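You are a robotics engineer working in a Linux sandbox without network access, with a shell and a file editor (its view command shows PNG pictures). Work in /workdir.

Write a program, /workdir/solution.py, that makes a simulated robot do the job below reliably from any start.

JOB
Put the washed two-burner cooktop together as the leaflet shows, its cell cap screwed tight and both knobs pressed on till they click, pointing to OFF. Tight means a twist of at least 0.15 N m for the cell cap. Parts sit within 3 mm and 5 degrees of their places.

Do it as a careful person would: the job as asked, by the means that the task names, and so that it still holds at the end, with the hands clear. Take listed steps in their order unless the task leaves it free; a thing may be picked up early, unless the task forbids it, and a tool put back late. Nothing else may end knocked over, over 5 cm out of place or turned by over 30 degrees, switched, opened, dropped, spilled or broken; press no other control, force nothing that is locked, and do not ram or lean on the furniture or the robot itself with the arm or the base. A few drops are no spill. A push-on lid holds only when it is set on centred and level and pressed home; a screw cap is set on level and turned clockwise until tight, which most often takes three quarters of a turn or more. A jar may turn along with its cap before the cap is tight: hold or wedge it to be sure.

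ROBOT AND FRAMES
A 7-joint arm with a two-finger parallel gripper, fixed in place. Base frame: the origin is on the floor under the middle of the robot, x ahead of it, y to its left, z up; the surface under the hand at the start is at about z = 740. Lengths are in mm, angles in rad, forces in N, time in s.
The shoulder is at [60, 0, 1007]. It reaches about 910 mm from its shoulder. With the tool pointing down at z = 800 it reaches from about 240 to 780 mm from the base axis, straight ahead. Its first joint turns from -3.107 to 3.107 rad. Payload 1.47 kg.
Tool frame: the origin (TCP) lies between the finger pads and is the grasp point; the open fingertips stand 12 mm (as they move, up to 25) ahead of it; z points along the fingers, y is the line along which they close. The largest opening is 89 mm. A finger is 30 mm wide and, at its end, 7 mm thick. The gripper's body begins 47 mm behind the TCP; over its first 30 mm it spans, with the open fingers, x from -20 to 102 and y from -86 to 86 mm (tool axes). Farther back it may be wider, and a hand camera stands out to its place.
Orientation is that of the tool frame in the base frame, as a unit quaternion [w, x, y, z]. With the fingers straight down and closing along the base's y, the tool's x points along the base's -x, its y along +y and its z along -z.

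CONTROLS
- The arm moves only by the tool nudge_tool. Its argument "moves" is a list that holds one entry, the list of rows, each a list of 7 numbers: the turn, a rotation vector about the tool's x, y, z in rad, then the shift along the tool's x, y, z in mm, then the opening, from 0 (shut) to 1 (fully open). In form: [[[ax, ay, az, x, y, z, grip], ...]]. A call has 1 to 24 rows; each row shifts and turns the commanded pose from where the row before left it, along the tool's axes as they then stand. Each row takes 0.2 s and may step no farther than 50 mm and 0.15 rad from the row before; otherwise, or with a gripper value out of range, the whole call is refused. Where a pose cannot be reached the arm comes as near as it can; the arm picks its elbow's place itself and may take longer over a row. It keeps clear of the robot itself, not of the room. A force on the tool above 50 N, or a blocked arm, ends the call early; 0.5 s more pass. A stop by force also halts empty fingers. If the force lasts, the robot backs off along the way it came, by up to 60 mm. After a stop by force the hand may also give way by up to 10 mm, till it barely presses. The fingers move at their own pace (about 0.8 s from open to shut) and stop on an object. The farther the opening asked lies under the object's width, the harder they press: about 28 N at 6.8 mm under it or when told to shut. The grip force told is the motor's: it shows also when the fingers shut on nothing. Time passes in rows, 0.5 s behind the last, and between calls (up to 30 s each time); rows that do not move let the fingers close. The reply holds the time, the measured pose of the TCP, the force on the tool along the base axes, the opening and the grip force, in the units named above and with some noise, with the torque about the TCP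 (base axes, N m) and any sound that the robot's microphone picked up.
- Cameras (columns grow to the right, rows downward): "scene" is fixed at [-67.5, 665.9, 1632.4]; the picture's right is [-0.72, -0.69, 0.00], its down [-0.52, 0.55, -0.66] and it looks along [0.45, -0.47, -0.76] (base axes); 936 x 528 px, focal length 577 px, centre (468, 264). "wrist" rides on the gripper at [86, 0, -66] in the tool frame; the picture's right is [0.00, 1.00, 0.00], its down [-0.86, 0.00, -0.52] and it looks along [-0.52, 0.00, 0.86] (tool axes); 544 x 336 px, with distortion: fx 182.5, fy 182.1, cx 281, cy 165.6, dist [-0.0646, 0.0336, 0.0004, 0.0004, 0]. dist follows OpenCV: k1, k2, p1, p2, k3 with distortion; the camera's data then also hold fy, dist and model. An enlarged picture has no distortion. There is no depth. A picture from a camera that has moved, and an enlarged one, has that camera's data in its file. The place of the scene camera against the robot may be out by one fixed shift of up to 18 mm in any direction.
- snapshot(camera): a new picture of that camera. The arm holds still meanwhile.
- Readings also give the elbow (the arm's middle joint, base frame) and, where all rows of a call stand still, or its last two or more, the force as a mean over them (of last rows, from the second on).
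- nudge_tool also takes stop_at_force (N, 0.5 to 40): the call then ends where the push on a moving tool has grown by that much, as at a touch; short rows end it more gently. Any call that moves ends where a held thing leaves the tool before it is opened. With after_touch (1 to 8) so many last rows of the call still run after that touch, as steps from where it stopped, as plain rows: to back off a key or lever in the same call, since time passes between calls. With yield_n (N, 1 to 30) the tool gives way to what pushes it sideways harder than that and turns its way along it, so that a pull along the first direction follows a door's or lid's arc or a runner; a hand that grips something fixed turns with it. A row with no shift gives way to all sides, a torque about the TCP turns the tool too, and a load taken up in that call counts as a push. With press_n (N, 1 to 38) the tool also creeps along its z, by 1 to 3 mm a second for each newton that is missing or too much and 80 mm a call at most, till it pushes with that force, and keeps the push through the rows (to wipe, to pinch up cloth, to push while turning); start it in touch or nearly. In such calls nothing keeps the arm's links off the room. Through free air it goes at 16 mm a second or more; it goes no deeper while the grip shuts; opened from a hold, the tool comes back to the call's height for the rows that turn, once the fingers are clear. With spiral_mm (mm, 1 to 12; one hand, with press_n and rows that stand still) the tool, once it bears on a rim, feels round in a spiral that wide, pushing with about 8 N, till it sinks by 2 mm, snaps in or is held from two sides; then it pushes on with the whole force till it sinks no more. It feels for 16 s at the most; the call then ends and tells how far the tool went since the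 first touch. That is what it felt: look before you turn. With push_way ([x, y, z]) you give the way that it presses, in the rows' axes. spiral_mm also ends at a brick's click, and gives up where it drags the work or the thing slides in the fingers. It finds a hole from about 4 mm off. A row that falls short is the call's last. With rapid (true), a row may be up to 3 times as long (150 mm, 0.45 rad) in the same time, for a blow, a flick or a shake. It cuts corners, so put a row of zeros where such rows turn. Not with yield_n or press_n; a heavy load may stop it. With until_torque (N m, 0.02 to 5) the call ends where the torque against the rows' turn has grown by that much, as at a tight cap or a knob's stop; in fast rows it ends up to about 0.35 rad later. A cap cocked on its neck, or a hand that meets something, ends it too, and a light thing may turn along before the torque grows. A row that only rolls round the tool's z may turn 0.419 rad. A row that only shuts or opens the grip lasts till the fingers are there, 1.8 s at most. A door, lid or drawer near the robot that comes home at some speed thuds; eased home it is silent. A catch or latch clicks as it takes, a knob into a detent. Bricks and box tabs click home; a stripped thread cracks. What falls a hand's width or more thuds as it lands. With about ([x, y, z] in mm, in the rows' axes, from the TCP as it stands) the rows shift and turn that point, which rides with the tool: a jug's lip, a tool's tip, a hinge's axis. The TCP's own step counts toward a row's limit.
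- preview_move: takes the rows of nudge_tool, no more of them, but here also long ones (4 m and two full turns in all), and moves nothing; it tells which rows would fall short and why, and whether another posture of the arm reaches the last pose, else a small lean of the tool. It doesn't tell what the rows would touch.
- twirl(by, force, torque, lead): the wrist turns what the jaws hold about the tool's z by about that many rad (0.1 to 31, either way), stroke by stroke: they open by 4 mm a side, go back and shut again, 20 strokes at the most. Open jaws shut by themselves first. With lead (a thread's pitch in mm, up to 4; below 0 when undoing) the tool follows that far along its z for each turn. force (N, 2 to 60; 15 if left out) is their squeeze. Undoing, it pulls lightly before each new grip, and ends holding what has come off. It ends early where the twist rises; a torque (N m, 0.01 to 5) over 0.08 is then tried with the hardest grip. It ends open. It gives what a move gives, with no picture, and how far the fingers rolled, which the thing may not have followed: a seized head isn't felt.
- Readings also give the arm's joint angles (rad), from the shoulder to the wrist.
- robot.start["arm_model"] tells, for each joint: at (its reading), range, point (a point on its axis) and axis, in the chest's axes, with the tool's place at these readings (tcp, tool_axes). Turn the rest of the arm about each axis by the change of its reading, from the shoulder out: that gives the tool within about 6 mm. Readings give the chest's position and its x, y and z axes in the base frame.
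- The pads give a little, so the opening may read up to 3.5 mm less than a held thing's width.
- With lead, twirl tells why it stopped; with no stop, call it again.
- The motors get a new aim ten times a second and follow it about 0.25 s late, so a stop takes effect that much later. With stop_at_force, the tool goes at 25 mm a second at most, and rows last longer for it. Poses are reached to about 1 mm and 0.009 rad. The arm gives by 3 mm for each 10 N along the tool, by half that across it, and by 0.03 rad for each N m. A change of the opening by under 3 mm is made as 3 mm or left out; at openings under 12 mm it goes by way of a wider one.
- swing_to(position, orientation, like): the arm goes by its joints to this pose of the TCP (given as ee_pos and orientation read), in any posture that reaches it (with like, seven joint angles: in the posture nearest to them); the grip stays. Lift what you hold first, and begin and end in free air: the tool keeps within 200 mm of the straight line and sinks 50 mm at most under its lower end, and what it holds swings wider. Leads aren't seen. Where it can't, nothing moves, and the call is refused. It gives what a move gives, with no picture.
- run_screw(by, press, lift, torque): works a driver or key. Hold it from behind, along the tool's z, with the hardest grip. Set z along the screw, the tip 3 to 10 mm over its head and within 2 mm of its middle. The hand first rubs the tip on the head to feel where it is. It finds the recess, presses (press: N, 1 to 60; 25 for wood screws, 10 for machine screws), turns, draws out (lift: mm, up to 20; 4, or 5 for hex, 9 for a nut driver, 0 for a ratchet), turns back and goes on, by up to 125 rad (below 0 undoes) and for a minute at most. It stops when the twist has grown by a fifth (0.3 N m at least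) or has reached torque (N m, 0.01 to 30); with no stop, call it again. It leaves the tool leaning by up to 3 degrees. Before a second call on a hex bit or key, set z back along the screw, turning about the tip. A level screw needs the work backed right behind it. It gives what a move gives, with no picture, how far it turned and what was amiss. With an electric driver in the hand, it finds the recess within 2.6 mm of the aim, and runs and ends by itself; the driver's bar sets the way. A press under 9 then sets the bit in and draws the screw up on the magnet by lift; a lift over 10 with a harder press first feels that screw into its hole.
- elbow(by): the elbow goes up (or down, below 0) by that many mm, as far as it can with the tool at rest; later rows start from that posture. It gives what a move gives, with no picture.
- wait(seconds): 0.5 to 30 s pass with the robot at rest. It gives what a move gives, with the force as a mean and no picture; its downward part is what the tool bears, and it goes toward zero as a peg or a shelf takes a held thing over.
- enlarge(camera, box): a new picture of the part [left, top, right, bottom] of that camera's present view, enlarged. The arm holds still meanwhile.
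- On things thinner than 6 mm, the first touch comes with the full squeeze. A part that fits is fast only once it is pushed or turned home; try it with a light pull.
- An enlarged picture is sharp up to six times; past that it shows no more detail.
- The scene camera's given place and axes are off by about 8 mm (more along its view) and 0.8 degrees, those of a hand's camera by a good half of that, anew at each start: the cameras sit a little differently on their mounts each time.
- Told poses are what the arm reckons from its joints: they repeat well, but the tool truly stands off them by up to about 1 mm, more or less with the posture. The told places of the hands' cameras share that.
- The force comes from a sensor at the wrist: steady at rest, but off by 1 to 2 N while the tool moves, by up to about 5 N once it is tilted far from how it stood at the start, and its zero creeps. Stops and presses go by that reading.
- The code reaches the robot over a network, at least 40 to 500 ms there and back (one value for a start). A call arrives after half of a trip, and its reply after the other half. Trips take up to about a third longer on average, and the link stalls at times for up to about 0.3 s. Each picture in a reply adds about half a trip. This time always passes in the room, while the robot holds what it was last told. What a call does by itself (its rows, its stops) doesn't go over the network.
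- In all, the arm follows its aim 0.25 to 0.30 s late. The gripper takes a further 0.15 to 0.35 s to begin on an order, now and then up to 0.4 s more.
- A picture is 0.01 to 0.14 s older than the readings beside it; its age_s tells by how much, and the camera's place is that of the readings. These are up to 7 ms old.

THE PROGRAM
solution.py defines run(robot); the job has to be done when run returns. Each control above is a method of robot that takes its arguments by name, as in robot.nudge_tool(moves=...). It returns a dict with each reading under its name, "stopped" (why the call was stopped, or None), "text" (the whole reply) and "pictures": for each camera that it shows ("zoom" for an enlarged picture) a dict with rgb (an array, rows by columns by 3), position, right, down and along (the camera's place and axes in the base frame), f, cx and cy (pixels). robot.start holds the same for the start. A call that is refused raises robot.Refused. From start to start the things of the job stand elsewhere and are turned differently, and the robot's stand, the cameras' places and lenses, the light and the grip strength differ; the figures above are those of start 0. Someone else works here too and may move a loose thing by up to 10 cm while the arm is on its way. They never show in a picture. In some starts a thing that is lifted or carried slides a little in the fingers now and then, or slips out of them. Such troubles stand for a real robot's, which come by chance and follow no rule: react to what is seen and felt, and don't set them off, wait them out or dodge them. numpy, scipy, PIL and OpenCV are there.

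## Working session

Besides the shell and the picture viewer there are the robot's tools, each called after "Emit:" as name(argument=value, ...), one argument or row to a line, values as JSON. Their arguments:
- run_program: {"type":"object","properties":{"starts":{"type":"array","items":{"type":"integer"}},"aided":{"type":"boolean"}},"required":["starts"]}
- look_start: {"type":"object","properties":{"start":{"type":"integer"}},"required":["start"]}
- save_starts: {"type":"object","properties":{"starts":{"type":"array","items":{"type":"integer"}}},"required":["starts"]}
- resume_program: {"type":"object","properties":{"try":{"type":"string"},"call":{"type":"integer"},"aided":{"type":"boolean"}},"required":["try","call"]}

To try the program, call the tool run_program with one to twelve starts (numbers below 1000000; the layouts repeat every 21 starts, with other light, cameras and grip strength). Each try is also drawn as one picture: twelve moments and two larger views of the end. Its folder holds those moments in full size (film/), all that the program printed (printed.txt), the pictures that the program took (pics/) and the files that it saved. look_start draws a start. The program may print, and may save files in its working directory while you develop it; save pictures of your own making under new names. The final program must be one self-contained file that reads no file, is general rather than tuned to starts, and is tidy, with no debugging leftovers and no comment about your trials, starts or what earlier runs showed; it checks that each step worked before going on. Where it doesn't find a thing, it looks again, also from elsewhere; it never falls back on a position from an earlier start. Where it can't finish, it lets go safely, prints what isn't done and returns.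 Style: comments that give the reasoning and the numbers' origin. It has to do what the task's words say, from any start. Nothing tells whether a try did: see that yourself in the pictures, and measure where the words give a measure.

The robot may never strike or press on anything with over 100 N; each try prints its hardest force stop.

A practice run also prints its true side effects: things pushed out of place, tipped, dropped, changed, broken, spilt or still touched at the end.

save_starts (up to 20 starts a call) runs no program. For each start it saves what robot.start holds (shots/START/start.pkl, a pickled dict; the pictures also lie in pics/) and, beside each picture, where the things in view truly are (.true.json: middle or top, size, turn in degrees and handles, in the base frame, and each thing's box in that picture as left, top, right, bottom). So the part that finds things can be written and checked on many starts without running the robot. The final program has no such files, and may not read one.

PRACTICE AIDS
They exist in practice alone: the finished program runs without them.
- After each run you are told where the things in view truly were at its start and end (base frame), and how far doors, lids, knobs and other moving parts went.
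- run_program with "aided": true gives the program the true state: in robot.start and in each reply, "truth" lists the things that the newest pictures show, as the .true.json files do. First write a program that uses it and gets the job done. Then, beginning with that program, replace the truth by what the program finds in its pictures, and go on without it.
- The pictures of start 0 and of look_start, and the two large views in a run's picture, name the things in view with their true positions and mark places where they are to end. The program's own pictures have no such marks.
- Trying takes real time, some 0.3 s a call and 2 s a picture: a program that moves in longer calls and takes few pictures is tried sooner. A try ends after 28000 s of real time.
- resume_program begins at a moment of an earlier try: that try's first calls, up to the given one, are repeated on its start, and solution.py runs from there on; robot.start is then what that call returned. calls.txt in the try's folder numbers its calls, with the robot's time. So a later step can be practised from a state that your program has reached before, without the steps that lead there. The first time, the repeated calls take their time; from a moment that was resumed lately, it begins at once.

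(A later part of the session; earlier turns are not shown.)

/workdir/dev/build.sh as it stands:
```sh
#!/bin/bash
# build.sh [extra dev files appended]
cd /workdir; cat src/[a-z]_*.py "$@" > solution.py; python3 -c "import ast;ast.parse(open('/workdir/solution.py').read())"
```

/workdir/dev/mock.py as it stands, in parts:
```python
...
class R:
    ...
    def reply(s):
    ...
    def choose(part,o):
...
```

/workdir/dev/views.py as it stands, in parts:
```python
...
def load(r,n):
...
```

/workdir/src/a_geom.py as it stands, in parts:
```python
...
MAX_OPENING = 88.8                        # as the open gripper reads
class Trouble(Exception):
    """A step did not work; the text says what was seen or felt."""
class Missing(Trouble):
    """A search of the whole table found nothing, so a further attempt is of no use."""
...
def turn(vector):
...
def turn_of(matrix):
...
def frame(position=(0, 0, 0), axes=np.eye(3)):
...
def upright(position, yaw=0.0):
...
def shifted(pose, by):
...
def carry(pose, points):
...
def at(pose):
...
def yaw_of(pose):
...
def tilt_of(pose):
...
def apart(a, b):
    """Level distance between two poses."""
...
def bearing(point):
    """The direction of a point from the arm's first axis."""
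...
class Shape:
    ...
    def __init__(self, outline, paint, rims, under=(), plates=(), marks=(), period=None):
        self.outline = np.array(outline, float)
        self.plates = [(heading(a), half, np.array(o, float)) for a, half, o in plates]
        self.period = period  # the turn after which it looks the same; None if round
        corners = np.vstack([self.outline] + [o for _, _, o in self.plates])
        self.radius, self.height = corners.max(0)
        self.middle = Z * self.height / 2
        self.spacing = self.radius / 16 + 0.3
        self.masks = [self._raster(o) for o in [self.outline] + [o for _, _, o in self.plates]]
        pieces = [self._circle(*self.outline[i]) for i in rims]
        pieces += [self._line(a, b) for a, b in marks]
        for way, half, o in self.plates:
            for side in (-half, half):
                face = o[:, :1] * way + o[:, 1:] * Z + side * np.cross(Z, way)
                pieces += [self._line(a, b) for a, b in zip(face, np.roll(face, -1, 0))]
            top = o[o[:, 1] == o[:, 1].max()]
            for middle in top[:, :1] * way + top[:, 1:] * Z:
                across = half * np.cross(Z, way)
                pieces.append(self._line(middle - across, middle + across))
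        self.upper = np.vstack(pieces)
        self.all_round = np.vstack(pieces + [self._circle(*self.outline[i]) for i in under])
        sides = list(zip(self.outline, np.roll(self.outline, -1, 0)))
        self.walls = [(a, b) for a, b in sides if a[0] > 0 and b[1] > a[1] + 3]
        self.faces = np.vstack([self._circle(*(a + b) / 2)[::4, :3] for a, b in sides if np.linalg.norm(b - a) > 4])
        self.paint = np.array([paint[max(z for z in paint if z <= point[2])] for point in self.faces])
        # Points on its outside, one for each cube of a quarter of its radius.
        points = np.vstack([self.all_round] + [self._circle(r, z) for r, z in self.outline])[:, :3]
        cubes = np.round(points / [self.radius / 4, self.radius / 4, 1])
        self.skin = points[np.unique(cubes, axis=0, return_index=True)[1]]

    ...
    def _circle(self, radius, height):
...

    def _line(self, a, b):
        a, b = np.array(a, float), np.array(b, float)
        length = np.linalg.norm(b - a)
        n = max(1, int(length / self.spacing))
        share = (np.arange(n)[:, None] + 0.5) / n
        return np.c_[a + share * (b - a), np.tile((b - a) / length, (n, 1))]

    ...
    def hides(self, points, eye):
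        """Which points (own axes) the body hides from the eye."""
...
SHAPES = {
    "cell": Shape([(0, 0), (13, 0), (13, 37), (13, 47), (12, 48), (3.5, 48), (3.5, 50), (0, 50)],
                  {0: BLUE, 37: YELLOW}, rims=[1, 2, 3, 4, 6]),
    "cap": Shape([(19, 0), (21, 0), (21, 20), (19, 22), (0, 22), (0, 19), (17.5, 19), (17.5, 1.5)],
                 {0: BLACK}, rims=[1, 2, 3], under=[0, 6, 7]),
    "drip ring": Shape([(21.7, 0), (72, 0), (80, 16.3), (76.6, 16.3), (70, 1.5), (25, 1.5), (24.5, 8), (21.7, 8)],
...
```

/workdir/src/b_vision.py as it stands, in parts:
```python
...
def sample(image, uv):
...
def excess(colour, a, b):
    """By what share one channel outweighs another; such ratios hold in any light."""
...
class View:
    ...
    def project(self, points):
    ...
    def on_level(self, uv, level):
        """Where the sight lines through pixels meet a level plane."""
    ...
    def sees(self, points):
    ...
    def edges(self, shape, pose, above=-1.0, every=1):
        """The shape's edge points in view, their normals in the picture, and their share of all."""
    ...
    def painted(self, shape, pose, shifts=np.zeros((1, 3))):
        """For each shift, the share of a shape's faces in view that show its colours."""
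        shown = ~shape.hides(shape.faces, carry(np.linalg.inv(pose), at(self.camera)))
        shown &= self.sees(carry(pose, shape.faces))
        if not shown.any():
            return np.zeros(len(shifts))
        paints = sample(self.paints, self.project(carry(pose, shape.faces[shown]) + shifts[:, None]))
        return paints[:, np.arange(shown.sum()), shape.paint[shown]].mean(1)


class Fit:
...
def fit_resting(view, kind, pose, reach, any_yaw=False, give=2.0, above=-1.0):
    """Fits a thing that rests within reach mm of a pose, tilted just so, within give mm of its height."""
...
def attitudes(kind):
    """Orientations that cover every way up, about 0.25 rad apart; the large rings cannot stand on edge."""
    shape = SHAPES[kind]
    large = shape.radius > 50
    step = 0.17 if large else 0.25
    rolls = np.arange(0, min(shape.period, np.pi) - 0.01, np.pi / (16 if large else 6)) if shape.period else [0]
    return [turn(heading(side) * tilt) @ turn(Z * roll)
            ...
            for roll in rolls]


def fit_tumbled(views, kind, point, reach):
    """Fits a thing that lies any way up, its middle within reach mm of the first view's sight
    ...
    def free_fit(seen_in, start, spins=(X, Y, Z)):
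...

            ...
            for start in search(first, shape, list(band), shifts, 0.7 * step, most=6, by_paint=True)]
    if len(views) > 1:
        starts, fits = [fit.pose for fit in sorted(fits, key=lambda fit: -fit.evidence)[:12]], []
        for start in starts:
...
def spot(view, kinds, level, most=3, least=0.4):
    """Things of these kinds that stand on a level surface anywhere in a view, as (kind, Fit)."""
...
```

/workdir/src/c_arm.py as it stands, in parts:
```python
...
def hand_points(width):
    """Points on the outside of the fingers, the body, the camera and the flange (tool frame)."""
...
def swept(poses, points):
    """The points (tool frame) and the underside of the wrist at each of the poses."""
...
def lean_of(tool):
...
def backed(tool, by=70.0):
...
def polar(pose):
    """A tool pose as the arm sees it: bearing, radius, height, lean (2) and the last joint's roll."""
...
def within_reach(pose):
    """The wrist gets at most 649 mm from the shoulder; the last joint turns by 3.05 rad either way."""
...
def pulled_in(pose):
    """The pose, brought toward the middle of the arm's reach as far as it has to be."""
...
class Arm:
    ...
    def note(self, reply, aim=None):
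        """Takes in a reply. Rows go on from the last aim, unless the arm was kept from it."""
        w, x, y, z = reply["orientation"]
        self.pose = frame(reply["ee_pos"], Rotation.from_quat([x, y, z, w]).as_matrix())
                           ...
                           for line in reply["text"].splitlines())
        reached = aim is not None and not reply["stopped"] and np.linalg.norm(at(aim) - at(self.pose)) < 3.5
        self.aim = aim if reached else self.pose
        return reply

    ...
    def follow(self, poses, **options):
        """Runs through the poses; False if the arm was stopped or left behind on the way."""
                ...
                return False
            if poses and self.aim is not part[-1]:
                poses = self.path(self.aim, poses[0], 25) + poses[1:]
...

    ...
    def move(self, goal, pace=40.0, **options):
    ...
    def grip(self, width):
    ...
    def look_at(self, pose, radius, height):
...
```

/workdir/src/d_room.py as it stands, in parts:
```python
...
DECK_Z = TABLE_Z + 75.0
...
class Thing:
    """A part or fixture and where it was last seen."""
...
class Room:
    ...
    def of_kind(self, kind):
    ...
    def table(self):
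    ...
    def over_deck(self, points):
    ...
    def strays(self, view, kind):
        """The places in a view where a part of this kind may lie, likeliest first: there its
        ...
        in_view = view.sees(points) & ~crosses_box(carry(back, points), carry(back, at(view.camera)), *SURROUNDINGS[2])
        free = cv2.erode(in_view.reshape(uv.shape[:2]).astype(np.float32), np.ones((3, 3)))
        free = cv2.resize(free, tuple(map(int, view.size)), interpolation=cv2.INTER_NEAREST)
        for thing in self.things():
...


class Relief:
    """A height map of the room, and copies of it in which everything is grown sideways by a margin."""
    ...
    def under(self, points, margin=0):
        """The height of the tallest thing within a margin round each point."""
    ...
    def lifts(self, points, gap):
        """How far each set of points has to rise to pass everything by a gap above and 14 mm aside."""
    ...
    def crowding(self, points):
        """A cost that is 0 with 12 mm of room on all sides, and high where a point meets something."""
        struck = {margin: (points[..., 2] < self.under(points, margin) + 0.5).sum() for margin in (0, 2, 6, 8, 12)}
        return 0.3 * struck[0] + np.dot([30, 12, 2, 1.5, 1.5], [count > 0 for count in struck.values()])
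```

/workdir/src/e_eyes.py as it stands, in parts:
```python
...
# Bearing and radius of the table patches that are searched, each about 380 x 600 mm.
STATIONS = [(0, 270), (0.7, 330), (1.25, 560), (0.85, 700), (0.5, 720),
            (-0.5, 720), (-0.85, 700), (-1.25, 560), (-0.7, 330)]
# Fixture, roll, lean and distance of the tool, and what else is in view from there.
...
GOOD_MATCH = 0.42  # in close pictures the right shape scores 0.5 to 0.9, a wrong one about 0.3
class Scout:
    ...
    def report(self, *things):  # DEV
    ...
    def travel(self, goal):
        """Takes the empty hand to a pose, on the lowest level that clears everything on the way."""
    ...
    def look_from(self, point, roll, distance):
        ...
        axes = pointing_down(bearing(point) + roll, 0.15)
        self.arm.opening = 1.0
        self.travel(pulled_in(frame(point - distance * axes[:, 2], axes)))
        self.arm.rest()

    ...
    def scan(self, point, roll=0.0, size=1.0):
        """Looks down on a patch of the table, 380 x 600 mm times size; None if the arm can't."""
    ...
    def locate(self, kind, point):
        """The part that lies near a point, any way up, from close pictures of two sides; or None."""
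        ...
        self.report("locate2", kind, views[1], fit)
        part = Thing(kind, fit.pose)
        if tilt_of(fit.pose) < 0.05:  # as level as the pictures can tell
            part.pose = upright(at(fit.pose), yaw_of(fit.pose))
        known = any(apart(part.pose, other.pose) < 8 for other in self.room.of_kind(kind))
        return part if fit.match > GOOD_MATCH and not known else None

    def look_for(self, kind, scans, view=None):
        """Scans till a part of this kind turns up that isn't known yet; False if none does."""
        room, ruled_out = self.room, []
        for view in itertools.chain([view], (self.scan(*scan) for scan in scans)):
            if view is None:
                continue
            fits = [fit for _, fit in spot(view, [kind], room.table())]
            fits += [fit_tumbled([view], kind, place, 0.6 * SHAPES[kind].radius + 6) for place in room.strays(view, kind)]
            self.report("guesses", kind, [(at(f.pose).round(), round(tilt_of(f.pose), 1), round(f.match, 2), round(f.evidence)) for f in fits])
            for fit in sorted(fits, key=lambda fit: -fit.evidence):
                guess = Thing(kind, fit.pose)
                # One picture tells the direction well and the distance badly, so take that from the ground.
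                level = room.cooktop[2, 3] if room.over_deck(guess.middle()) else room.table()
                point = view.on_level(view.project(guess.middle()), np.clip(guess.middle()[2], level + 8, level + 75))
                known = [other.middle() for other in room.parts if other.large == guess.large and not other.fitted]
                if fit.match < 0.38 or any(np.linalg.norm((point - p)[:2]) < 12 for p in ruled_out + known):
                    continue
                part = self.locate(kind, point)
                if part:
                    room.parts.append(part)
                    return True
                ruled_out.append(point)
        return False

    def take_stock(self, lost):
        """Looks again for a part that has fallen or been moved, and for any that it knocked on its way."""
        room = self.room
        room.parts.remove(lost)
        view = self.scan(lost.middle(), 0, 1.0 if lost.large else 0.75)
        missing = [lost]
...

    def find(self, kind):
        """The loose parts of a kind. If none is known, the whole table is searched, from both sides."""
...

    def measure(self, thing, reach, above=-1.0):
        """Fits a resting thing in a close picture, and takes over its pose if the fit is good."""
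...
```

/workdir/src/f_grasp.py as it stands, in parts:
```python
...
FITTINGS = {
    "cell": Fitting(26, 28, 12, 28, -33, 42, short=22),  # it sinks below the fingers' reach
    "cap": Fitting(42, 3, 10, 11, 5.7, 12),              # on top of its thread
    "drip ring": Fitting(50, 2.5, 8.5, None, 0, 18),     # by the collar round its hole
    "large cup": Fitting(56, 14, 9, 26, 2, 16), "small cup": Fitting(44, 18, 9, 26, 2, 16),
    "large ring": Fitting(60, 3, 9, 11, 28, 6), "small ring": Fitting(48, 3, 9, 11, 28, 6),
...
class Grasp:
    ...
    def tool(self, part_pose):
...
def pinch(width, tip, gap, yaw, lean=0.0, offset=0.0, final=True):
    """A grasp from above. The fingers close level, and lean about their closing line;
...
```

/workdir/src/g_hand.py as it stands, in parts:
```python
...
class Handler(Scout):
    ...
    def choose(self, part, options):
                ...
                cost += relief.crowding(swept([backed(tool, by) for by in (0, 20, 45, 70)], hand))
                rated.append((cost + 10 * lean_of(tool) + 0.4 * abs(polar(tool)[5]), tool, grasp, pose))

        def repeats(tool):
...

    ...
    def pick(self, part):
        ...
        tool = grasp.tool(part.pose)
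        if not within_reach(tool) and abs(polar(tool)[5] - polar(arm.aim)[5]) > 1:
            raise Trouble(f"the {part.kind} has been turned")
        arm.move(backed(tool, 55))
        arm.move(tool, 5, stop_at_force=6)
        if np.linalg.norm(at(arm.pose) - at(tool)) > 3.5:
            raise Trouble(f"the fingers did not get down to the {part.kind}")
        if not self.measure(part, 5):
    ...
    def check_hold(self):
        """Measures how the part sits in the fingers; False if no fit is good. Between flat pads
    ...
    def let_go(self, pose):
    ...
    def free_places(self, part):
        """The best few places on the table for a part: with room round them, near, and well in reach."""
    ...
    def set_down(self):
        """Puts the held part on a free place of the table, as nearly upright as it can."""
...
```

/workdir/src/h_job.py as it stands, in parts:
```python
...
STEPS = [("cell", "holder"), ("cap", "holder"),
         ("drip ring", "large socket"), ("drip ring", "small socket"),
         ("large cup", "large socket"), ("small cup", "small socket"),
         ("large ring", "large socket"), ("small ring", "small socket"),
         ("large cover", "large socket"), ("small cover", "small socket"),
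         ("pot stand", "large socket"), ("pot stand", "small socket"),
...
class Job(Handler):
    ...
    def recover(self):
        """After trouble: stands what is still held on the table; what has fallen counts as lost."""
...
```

View /tmp/m.png

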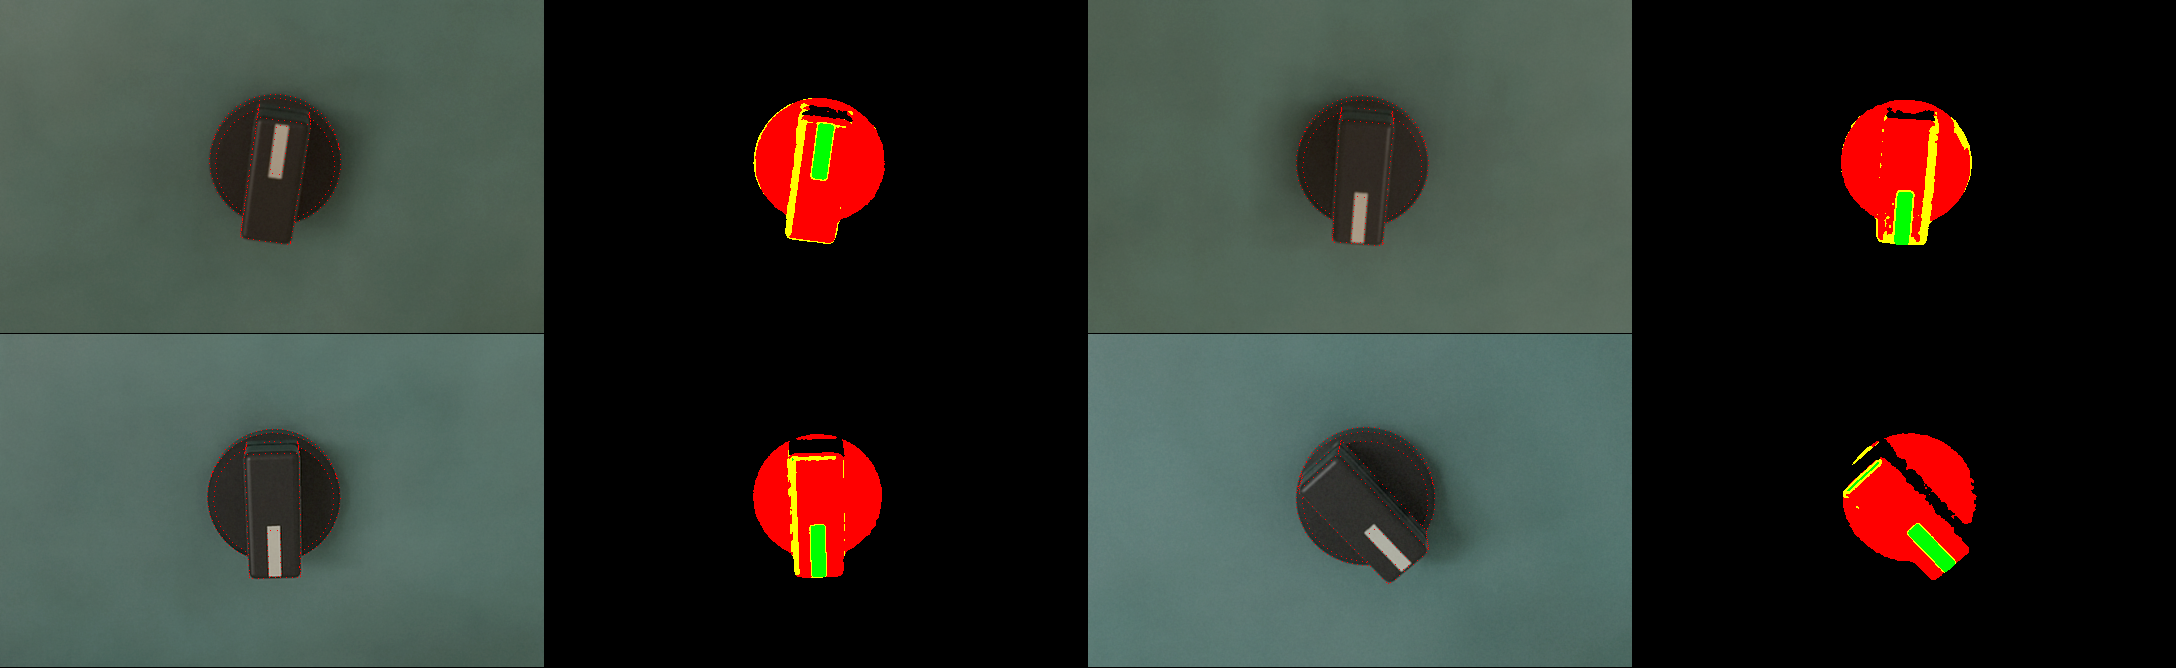

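```bash
cd /workdir && cat > dev/sub.py <<'E'
def sub(f,a,b):
    f='/workdir/src/'+f; s=open(f).read(); assert s.count(a)==1,(f,a,s.count(a)); open(f,'w').write(s.replace(a,b))
def between(f,a,b,new):
    f='/workdir/src/'+f; s=open(f).read(); i=s.index(a); j=s.index(b,i) if b else len(s); open(f,'w').write(s[:i]+new+s[j:])
E
python3 - <<'E'
exec(open('/workdir/dev/sub.py').read())
sub('a_geom.py',"""        self.faces = np.vstack([self._circle(*(a + b) / 2)[::4, :3] for a, b in sides if np.linalg.norm(b - a) > 4])
""","""        faces = np.vstack([self._face(a, b) for a, b in sides if np.linalg.norm(b - a) > 4 and a[0] + b[0] > 0])
        self.faces, self.normals = faces[:, :3], faces[:, 3:]
""")
sub('a_geom.py',"""    def _line(self, a, b):""","""    def _face(self, a, b):
        \"\"\"Points and outward normals on the face that one side of the outline sweeps.\"\"\"
        length = np.linalg.norm(b - a)
        shares = [0.5] if length < 10 else [0.25, 0.75]
        circles = np.vstack([self._circle(*(a + share * (b - a)))[::4] for share in shares])
        dr, dz = (b - a) / length
        return np.c_[circles[:, :3], dz * np.cross(circles[:, 3:], Z) - dr * Z]

    def _line(self, a, b):""")
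sub('b_vision.py',"""        shown = ~shape.hides(shape.faces, carry(np.linalg.inv(pose), at(self.camera)))
        shown &= self.sees(carry(pose, shape.faces))
""","""        eye = carry(np.linalg.inv(pose), at(self.camera))
        facing = ((eye - shape.faces) * shape.normals).sum(1) > 0.4 * np.linalg.norm(eye - shape.middle)
        shown = facing & ~shape.hides(shape.faces, eye) & self.sees(carry(pose, shape.faces))
""")
sub('b_vision.py',"""    if len(views) > 1:
        starts, fits""","""    standing = fit_resting(first, kind, frame(point - shape.middle), reach, any_yaw=True, give=0)
    fits.append(free_fit([first], standing.pose))
    if kind == "knob":  # its attitudes leave open at which end the pointer is
        fits += [free_fit([first], fit.pose @ upright((0, 0, 0), np.pi)) for fit in fits]
    if len(views) > 1:
        starts, fits""")
sub('b_vision.py',"np.pi / (16 if large else 6))","np.pi / (16 if large else 8))")
# arm
sub('c_arm.py',"""        \"\"\"Takes in a reply. Rows go on from the last aim, unless the arm was kept from it.\"\"\"""",
"""        \"\"\"Takes in a reply. Rows go on from the last aim, unless the arm was kept from it.
        Each stop leaves that aim uncertain by a millimetre, so it is drawn a little toward the readings.\"\"\"""")
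sub('c_arm.py',"""        reached = aim is not None and not reply["stopped"] and np.linalg.norm(at(aim) - at(self.pose)) < 3.5
        self.aim = aim if reached else self.pose
""","""        self.aim = self.pose
        if aim is not None and not reply["stopped"] and np.linalg.norm(at(aim) - at(self.pose)) < 3.5:
            miss = np.linalg.inv(aim) @ self.pose
            self.aim = aim @ frame(0.25 * at(miss), turn(0.25 * turn_of(miss[:3, :3])))
""")
sub('c_arm.py',"""            if poses and self.aim is not part[-1]:""","""            if poses and self.aim is self.pose:""")
# room
sub('d_room.py',"""        free = cv2.erode(in_view.reshape(uv.shape[:2]).astype(np.float32), np.ones((3, 3)))
""","""        # Only the deck and the green top count, with what lies within their outline.
        top = cv2.erode(np.uint8(self.over_deck(deck) | (excess(sample(view.rgb, uv), 1, 0) > 0.03)), np.ones((3, 3)))
        if top.any():
            cv2.fillConvexPoly(top, cv2.convexHull(cv2.findNonZero(top)), 1)
        free = cv2.erode(top * np.float32(in_view.reshape(top.shape)), np.ones((3, 3)))
""")
sub('d_room.py',"""        \"\"\"A cost that is 0 with 12 mm of room on all sides, and high where a point meets something.\"\"\"
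        struck = {margin: (points[..., 2] < self.under(points, margin) + 0.5).sum() for margin in (0, 2, 6, 8, 12)}
        return 0.3 * struck[0] + np.dot([30, 12, 2, 1.5, 1.5], [count > 0 for count in struck.values()])""",
"""        \"\"\"A cost that is 0 with 12 mm of room on all sides, and endless where a point runs into something.\"\"\"
        depths = [(self.under(points, margin) - points[..., 2]).max() for margin in (0, 2, 6, 8, 12)]
        return np.inf if depths[0] > 4 else np.dot([30, 12, 2, 1.5, 1.5], np.greater(depths, -0.5))""")
# eyes
sub('e_eyes.py',"""STATIONS = [(0, 270), (0.7, 330), (1.25, 560), (0.85, 700), (0.5, 720),
            (-0.5, 720), (-0.85, 700), (-1.25, 560), (-0.7, 330)]""","""STATIONS = [(0, 270), (0.7, 330), (1.15, 520), (1.2, 760), (0.85, 700), (0.5, 720),
            (-0.5, 720), (-0.85, 700), (-1.2, 760), (-1.15, 520), (-0.7, 330)]""")
sub('e_eyes.py',"""        self.arm.opening = 1.0
        self.travel(pulled_in(frame(point - distance * axes[:, 2], axes)))
""","""        pose = pulled_in(frame(point - distance * axes[:, 2], axes))
        lift = Relief(self.room).lifts(swept([pose], hand_points(MAX_OPENING)), 12)[0]
        self.arm.opening = 1.0
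        self.travel(pulled_in(shifted(pose, max(lift, 0.0) * Z)))
""")
between('e_eyes.py',"        part = Thing(kind, fit.pose)\n","    def take_stock","""        part = Thing(kind, fit.pose)
        known = any(apart(part.pose, other.pose) < 8 for other in self.room.of_kind(kind))
        sunk = carry(part.pose, shape.skin)[:, 2].min() < self.room.table() - 4
        return part if fit.match > GOOD_MATCH and not known and not sunk else None

    def guesses(self, view, kind):
        \"\"\"Places in a view that are worth a close look: first where such a part seems to stand, then to lie.\"\"\"
        room, shape = self.room, SHAPES[kind]
        for _, fit in spot(view, [kind], room.table()):
            yield carry(fit.pose, shape.middle)
        for place in room.strays(view, kind):
            fit = fit_tumbled([view], kind, place, 0.6 * shape.radius + 6)
            # One picture tells the direction well and the distance badly, so take that from the ground.
            middle = carry(fit.pose, shape.middle)
            level = room.cooktop[2, 3] if room.over_deck(middle) else room.table()
            self.report("guess", kind, place, middle, tilt_of(fit.pose), fit.match, fit.evidence)
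            if fit.match > 0.38:
                yield view.on_level(view.project(middle), np.clip(middle[2], level + 8, level + 75))

    def look_for(self, kind, scans, view=None):
        \"\"\"Scans till a part of this kind turns up that isn't known yet; False if none does.\"\"\"
        large = SHAPES[kind].radius > 50
        ruled_out = [part.middle() for part in self.room.parts
                     if part.kind == kind or (part.large == large and not part.fitted)]
        for view in filter(None, itertools.chain([view], (self.scan(*scan) for scan in scans))):
            for point in self.guesses(view, kind):
                if all(np.linalg.norm((point - other)[:2]) > 12 for other in ruled_out):
                    part = self.locate(kind, point)
                    if part:
                        self.room.parts.append(part)
                        return True
                    ruled_out.append(point)
        return False

""")
between('e_eyes.py',"    def measure(self",None,"""    def measure(self, thing, reach):
        \"\"\"Fits a resting thing in a close picture and takes over its pose. False if its place
        is in view and it isn't there; at the cooktop's foot the camera may see too little to tell.\"\"\"
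        view = self.look_at(thing.pose, thing.shape.radius + reach + 3, thing.shape.height)
        fit = fit_resting(view, thing.kind, thing.pose, reach)
        self.report("measure", thing.kind, at(fit.pose), yaw_of(fit.pose), at(fit.pose) - at(thing.pose), fit.match, view, fit)
        if fit.match > GOOD_MATCH and fit.seen > 0.25:
            thing.pose = fit.pose
            return True
        return view.edges(thing.shape, thing.pose)[2] < 0.35
""")
# hand
sub('g_hand.py',"""                rated.append((cost + 10 * lean_of(tool) + 0.4 * abs(polar(tool)[5]), tool, grasp, pose))
""","""                if np.isfinite(cost):
                    rated.append((cost + 10 * lean_of(tool) + 0.4 * abs(polar(tool)[5]), tool, grasp, pose))
""")
sub('g_hand.py',"""        if not within_reach(tool) and abs(polar(tool)[5] - polar(arm.aim)[5]) > 1:
            raise Trouble(f"the {part.kind} has been turned")
        arm.move(backed(tool, 55))
        arm.move(tool, 5, stop_at_force=6)
        if np.linalg.norm(at(arm.pose) - at(tool)) > 3.5:
""","""        if abs(polar(tool)[5] - polar(arm.aim)[5]) > 0.5:
            self.lost = []
            raise Trouble(f"the {part.kind} has been turned")
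        arm.move(backed(tool, 55))
        arm.move(tool, 5, stop_at_force=6)
        if (at(tool) - at(arm.pose)) @ tool[:3, 2] > 3.5:
""")
E
python3 dev/loctest.py 017_start8:69,73,77 017_start18:69,73 017_start19:60,65 017_start20:46 017_start16:13,40,60,110 017_start9:30,86 017_start17:26,86 017_start4:17,65; python3 dev/straytest.py | sed 's/np.float64//g'
```

```text
017_start8 69 knob was 422.35 465.66 734.72 2.99 0.57 now [421.57 466.76 752.7 ] 0.00 yaw 2.37 m 0.59 e 104 low 740.6 18s
017_start8 73 knob was 422.   466.88 734.48 3.11 0.61 now [421.72 466.63 751.96] 0.00 yaw 2.38 m 0.62 e 116 low 739.8 18s
017_start8 77 knob was 422.84 466.26 734.97 2.99 0.61 now [421.73 466.62 752.63] 0.00 yaw 2.37 m 0.60 e 107 low 740.5 17s
017_start18 69 knob was 352.67 364.8  735.07 3.13 0.61 now [352.49 364.67 752.58] 0.00 yaw -0.61 m 0.69 e 149 low 740.4 21s
017_start18 73 knob was 353.62 364.26 735.24 2.97 0.65 now [352.56 364.67 752.01] 0.00 yaw -0.62 m 0.72 e 158 low 739.9 16s
017_start19 60 knob was 386.37 591.54 735.86 2.97 0.56 now [385.37 591.81 752.67] 0.00 yaw 0.27 m 0.61 e 113 low 740.5 17s
017_start19 65 knob was  291.43 -487.6   734.48 3.13 0.51 now [ 291.5  -487.74  752.02] 0.00 yaw -0.98 m 0.71 e 149 low 739.9 21s
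017_start20 46 large cover was  243.99 -220.35  747.85 0.07 0.64 now [ 243.66 -220.54  747.73] 0.00 yaw 0.00 m 0.78 e 91 low 740.2 5s
017_start16 13 cell was 304.36 700.8  766.3  0.00 0.75 now [304.39 700.77 766.29] 0.00 yaw 0.00 m 0.75 e 138 low 741.3 5s
017_start16 40 small cup was 294.28 172.47 757.27 0.97 0.67 now [294.28 172.47 757.25] 0.97 yaw -0.11 m 0.67 e 161 low 739.2 5s
017_start16 60 small ring was 328.61 -45.47 748.64 0.00 0.75 now [328.59 -45.46 748.64] 0.00 yaw -0.08 m 0.74 e 198 low 740.1 5s
017_start16 110 pot stand was  338.76 -332.92  772.95 0.00 0.60 now [ 338.85 -332.9   772.95] 0.00 yaw -0.00 m 0.64 e 438 low 740.0 21s
017_start9 30 large cup was 285.78  32.31 760.49 0.98 0.73 now [285.78  32.3  760.49] 0.98 yaw -0.02 m 0.73 e 230 low 739.4 4s
017_start9 86 knob was 406.88 140.09 828.52 0.01 0.70 now [406.91 140.12 828.56] 0.00 yaw 0.00 m 0.69 e 147 low 816.4 18s
017_start17 26 drip ring was 637.5  273.97 749.09 0.01 0.70 now [637.55 273.91 749.07] 0.00 yaw -0.03 m 0.70 e 605 low 740.9 2s
017_start17 86 knob was 170.99 137.03 756.36 1.81 0.42 now [170.17 126.46 753.76] 1.81 yaw -0.81 m 0.33 e -6 low 734.7 10s
017_start4 17 cap was  310.78 -648.8   750.61 0.01 0.70 now [ 310.82 -648.87  750.58] 0.00 yaw 0.00 m 0.78 e 124 low 739.6 3s
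017_start4 65 pot stand was 430.2  356.72 772.35 0.00 0.46 now [430.28 356.7  772.33] 0.00 yaw -0.62 m 0.57 e 359 low 739.3 8s
013_start6 11 [([636.0, 363.0, 770.0], (1.6), (0.54), 53)] 0.1 1.1
013_start6 12 [([628.0, 356.0, 770.0], (2.8), (0.42), 10)] 0.1 1.0
013_start6 13 [([636.0, 365.0, 770.0], (1.7), (0.59), 74)] 0.1 1.1
013_start6 14 [([641.0, 365.0, 770.0], (2.9), (0.64), 66)] 0.1 1.0
013_start7 60 [([544.0, -217.0, 853.0], (0.3), (0.63), 397)] 0.1 8.3
013_start7 61 [([550.0, -200.0, 853.0], (0.3), (0.59), 241), ([553.0, 96.0, 853.0], (0.0), (0.53), 177)] 0.1 16.1
013_start7 62 [([539.0, -149.0, 853.0], (0.7), (0.08), -111)] 0.1 12.6
013_start7 63 [([575.0, -224.0, 853.0], (0.6), (0.21), -223), ([581.0, 11.0, 853.0], (0.7), (0.28), -6)] 0.3 54.6
013_start8 42 [([294.0, 547.0, 753.0], (0.1), (0.68), 571)] 0.2 5.2
013_start8 43 [([297.0, 539.0, 753.0], (0.1), (0.51), 245), ([504.0, 186.0, 828.0], (0.0), (0.47), 105)] 0.2 5.9
013_start8 44 [([297.0, 544.0, 753.0], (0.1), (0.69), 587)] 0.3 4.7
013_start8 45 [([290.0, 552.0, 753.0], (0.1), (0.51), 276), ([490.0, 172.0, 828.0], (0.0), (0.51), 92), ([244.0, 223.0, 753.0], (1.2), (0.46), 62)] 0.4 11.3
```

```bash
cd /workdir && cat > dev/t_topple.py <<'E'

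import os
_Job = Job
CAP = 1900
class Job(_Job):
    """Practice only: lets parts fall on purpose, to try the recovery."""
    def __init__(self, robot):
        super().__init__(robot)
        self.rng = np.random.default_rng(int(robot.start["pictures"]["wrist"]["rgb"].sum()) + SALT)
        self.t0 = _time.time(); self.drops = 0; self.testing = False
        self.mode = 'A' if self.rng.random() < SHARE_A else 'B'
        self.report("NOTE mode", self.mode, os.getcwd())
    def travel(self, goal):
        if _time.time() - self.t0 > CAP: raise Missing("time cap")
        super().travel(goal)
    def convey(self, goal, gap=15.0):
        part, grasp = self.load
        if self.mode == 'B' and grasp.final and goal[2, 3] > DECK_Z and self.drops < 5 and self.rng.random() < 0.35:
            arm = self.arm; follow = arm.follow
            def cut(poses, **o):
                arm.follow = follow
                near = [i for i, p in enumerate(poses) if p[2, 3] > poses[0][2, 3] + 30]
                n = int(self.rng.choice(near)) if near else len(poses) // 2
                if not follow(poses[:n + 1], **o): return False
                arm.grip(grasp.opening); arm.move(backed(arm.aim, 45)); arm.grip(0); self.drops += 1
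                self.report("NOTE dropped", part.kind, at(poses[n] @ grasp.held))
                grasp.held = frame(45 * Z) @ grasp.held
                return False
            arm.follow = cut
        super().convey(goal, gap)
    def topple(self, part):
        arm = self.arm
        want = self.rng.choice([1.3, 1.8, 1.8]); lean0 = -0.7
        global grasps_for
        keep = grasps_for; f = FITTINGS[part.kind]
        yaws = bearing(at(part.pose)) - yaw_of(part.pose) + np.arange(-10, 11) * 0.25
        w = 38 if part.kind == 'knob' else f.width
        tip = 1.5 if part.kind == 'knob' else f.tip
        grasps_for = lambda p: [(0, pinch(w, tip, f.gap, y, s * 0.75)) for y in yaws for s in (1, -1)]
        try: self.pick(part)
        finally: grasps_for = keep
        grasp = self.load[1]; tool = np.linalg.inv(grasp.held); hinge = tool[:3, 1] * [1, 1, 0]
        options = []
        for (cost, place), yaw, s in itertools.product(self.free_places(part), np.arange(20) * np.pi / 10, (1, -1)):
            rest = frame((0, 0, 0), turn(hinge * s * want))
            low = min(carry(rest, part.shape.skin)[:, 2].min(), carry(rest @ tool, hand_points(grasp.opening))[:, 2].min())
            options.append((cost, grasp, place @ upright((0, 0, 6 - low), yaw) @ rest))
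        _, pose = self.choose(part, options)
        _Job.convey(self, grasp.tool(shifted(pose, 15 * Z))); arm.move(grasp.tool(pose), 5, stop_at_force=5)
        self.let_go(pose); self.lost = [part]
        self.report("NOTE toppled", part.kind, at(pose), tilt_of(pose))
    def install(self, step):
        if self.mode == 'B': return super().install(step)
        part = max(self.find(step[0]), key=lambda p: self.room.parts.index(p))
        self.pick(part)
        if self.load[1].final:
            self.report("NOTE RECOVERED", part.kind, self.check_hold())
            self.set_down(); self.done[step] = part, part.pose
        else: self.set_down()
    def review(self):
        if self.mode == 'B': super().review()
    def assemble(self):
        global STEPS
        if self.mode == 'B': return super().assemble()
        for kind in self.rng.permutation(KINDS):
            kind = str(kind); STEPS = [(kind, 'holder')]; self.done = {}; self.tried = []
            try:
                self.topple(self.find(kind)[0])
                super().assemble()
            except Missing as e:
                self.report("NOTE FAILED", kind, e)
                if 'cap' in str(e) and 'time' in str(e): return
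            except Trouble as e:
                self.report("NOTE FAILED", kind, e); self.recover(); self.lost = []
E
cat > /tmp/cfg.py <<'E'
SALT = 0; SHARE_A = 0.5
KINDS = ["cell", "cap", "large cup", "small cup", "large ring", "small ring", "large cover", "small cover", "knob"]
E
python3 dev/mock.py 0 2>&1 | tail -5; dev/build.sh dev/t_debug.py dev/t_topple.py /tmp/cfg.py
```

```text
13 convey 0 60 85.0 | 71 convey 0 65 93.7 | 131 chosen drip ring [  0.28 545.16 843.93  -0.03  -0.36  -0.08] True 8.6 1 | 131 convey 0 29 94.0 | 170 chosen drip ring [ -0.28 545.18 843.93  -0.    -0.36  -0.01] True 8.6 1 | 170 convey 0 30 94.0 | 205 convey 0 33 94.0 | 242 convey -0.3 30 94.0 | 281 convey 0 27 110.0 | 315 convey 0 25 110.0 | 347 chosen large cover [  0.28 541.2  880.7   -0.     0.     0.1 ] True 47.0 1 | 347 convey 0.3 50 121.0 | 391 chosen small cover [ -0.28 542.81 883.52  -0.    -0.06  -0.01] True 47.6 1 | 391 convey -0.5 44 121.0 | 436 convey 0 28 129.0 | 476 convey 0 36 129.0 | 517 convey 0.5 49 90.0 | 557 chosen knob [  0.92 751.8  777.75   0.02  -0.18   0.11] False 21.8 1 | 569 chosen knob [  0.94 516.51 777.75   0.    -0.18   0.01] False 9.1 1 | 569 convey 0 22 0.0 | 583 set down [363.5 412.5 740. ] 0.0 0.0 [-0. -0. -3.] [  0.94 516.51 774.75   0.    -0.18   0.01] | 595 convey -0.3 45 90.0 | 
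 0 14 sim 626.2587996383414 cpu 16.122055292129517
```

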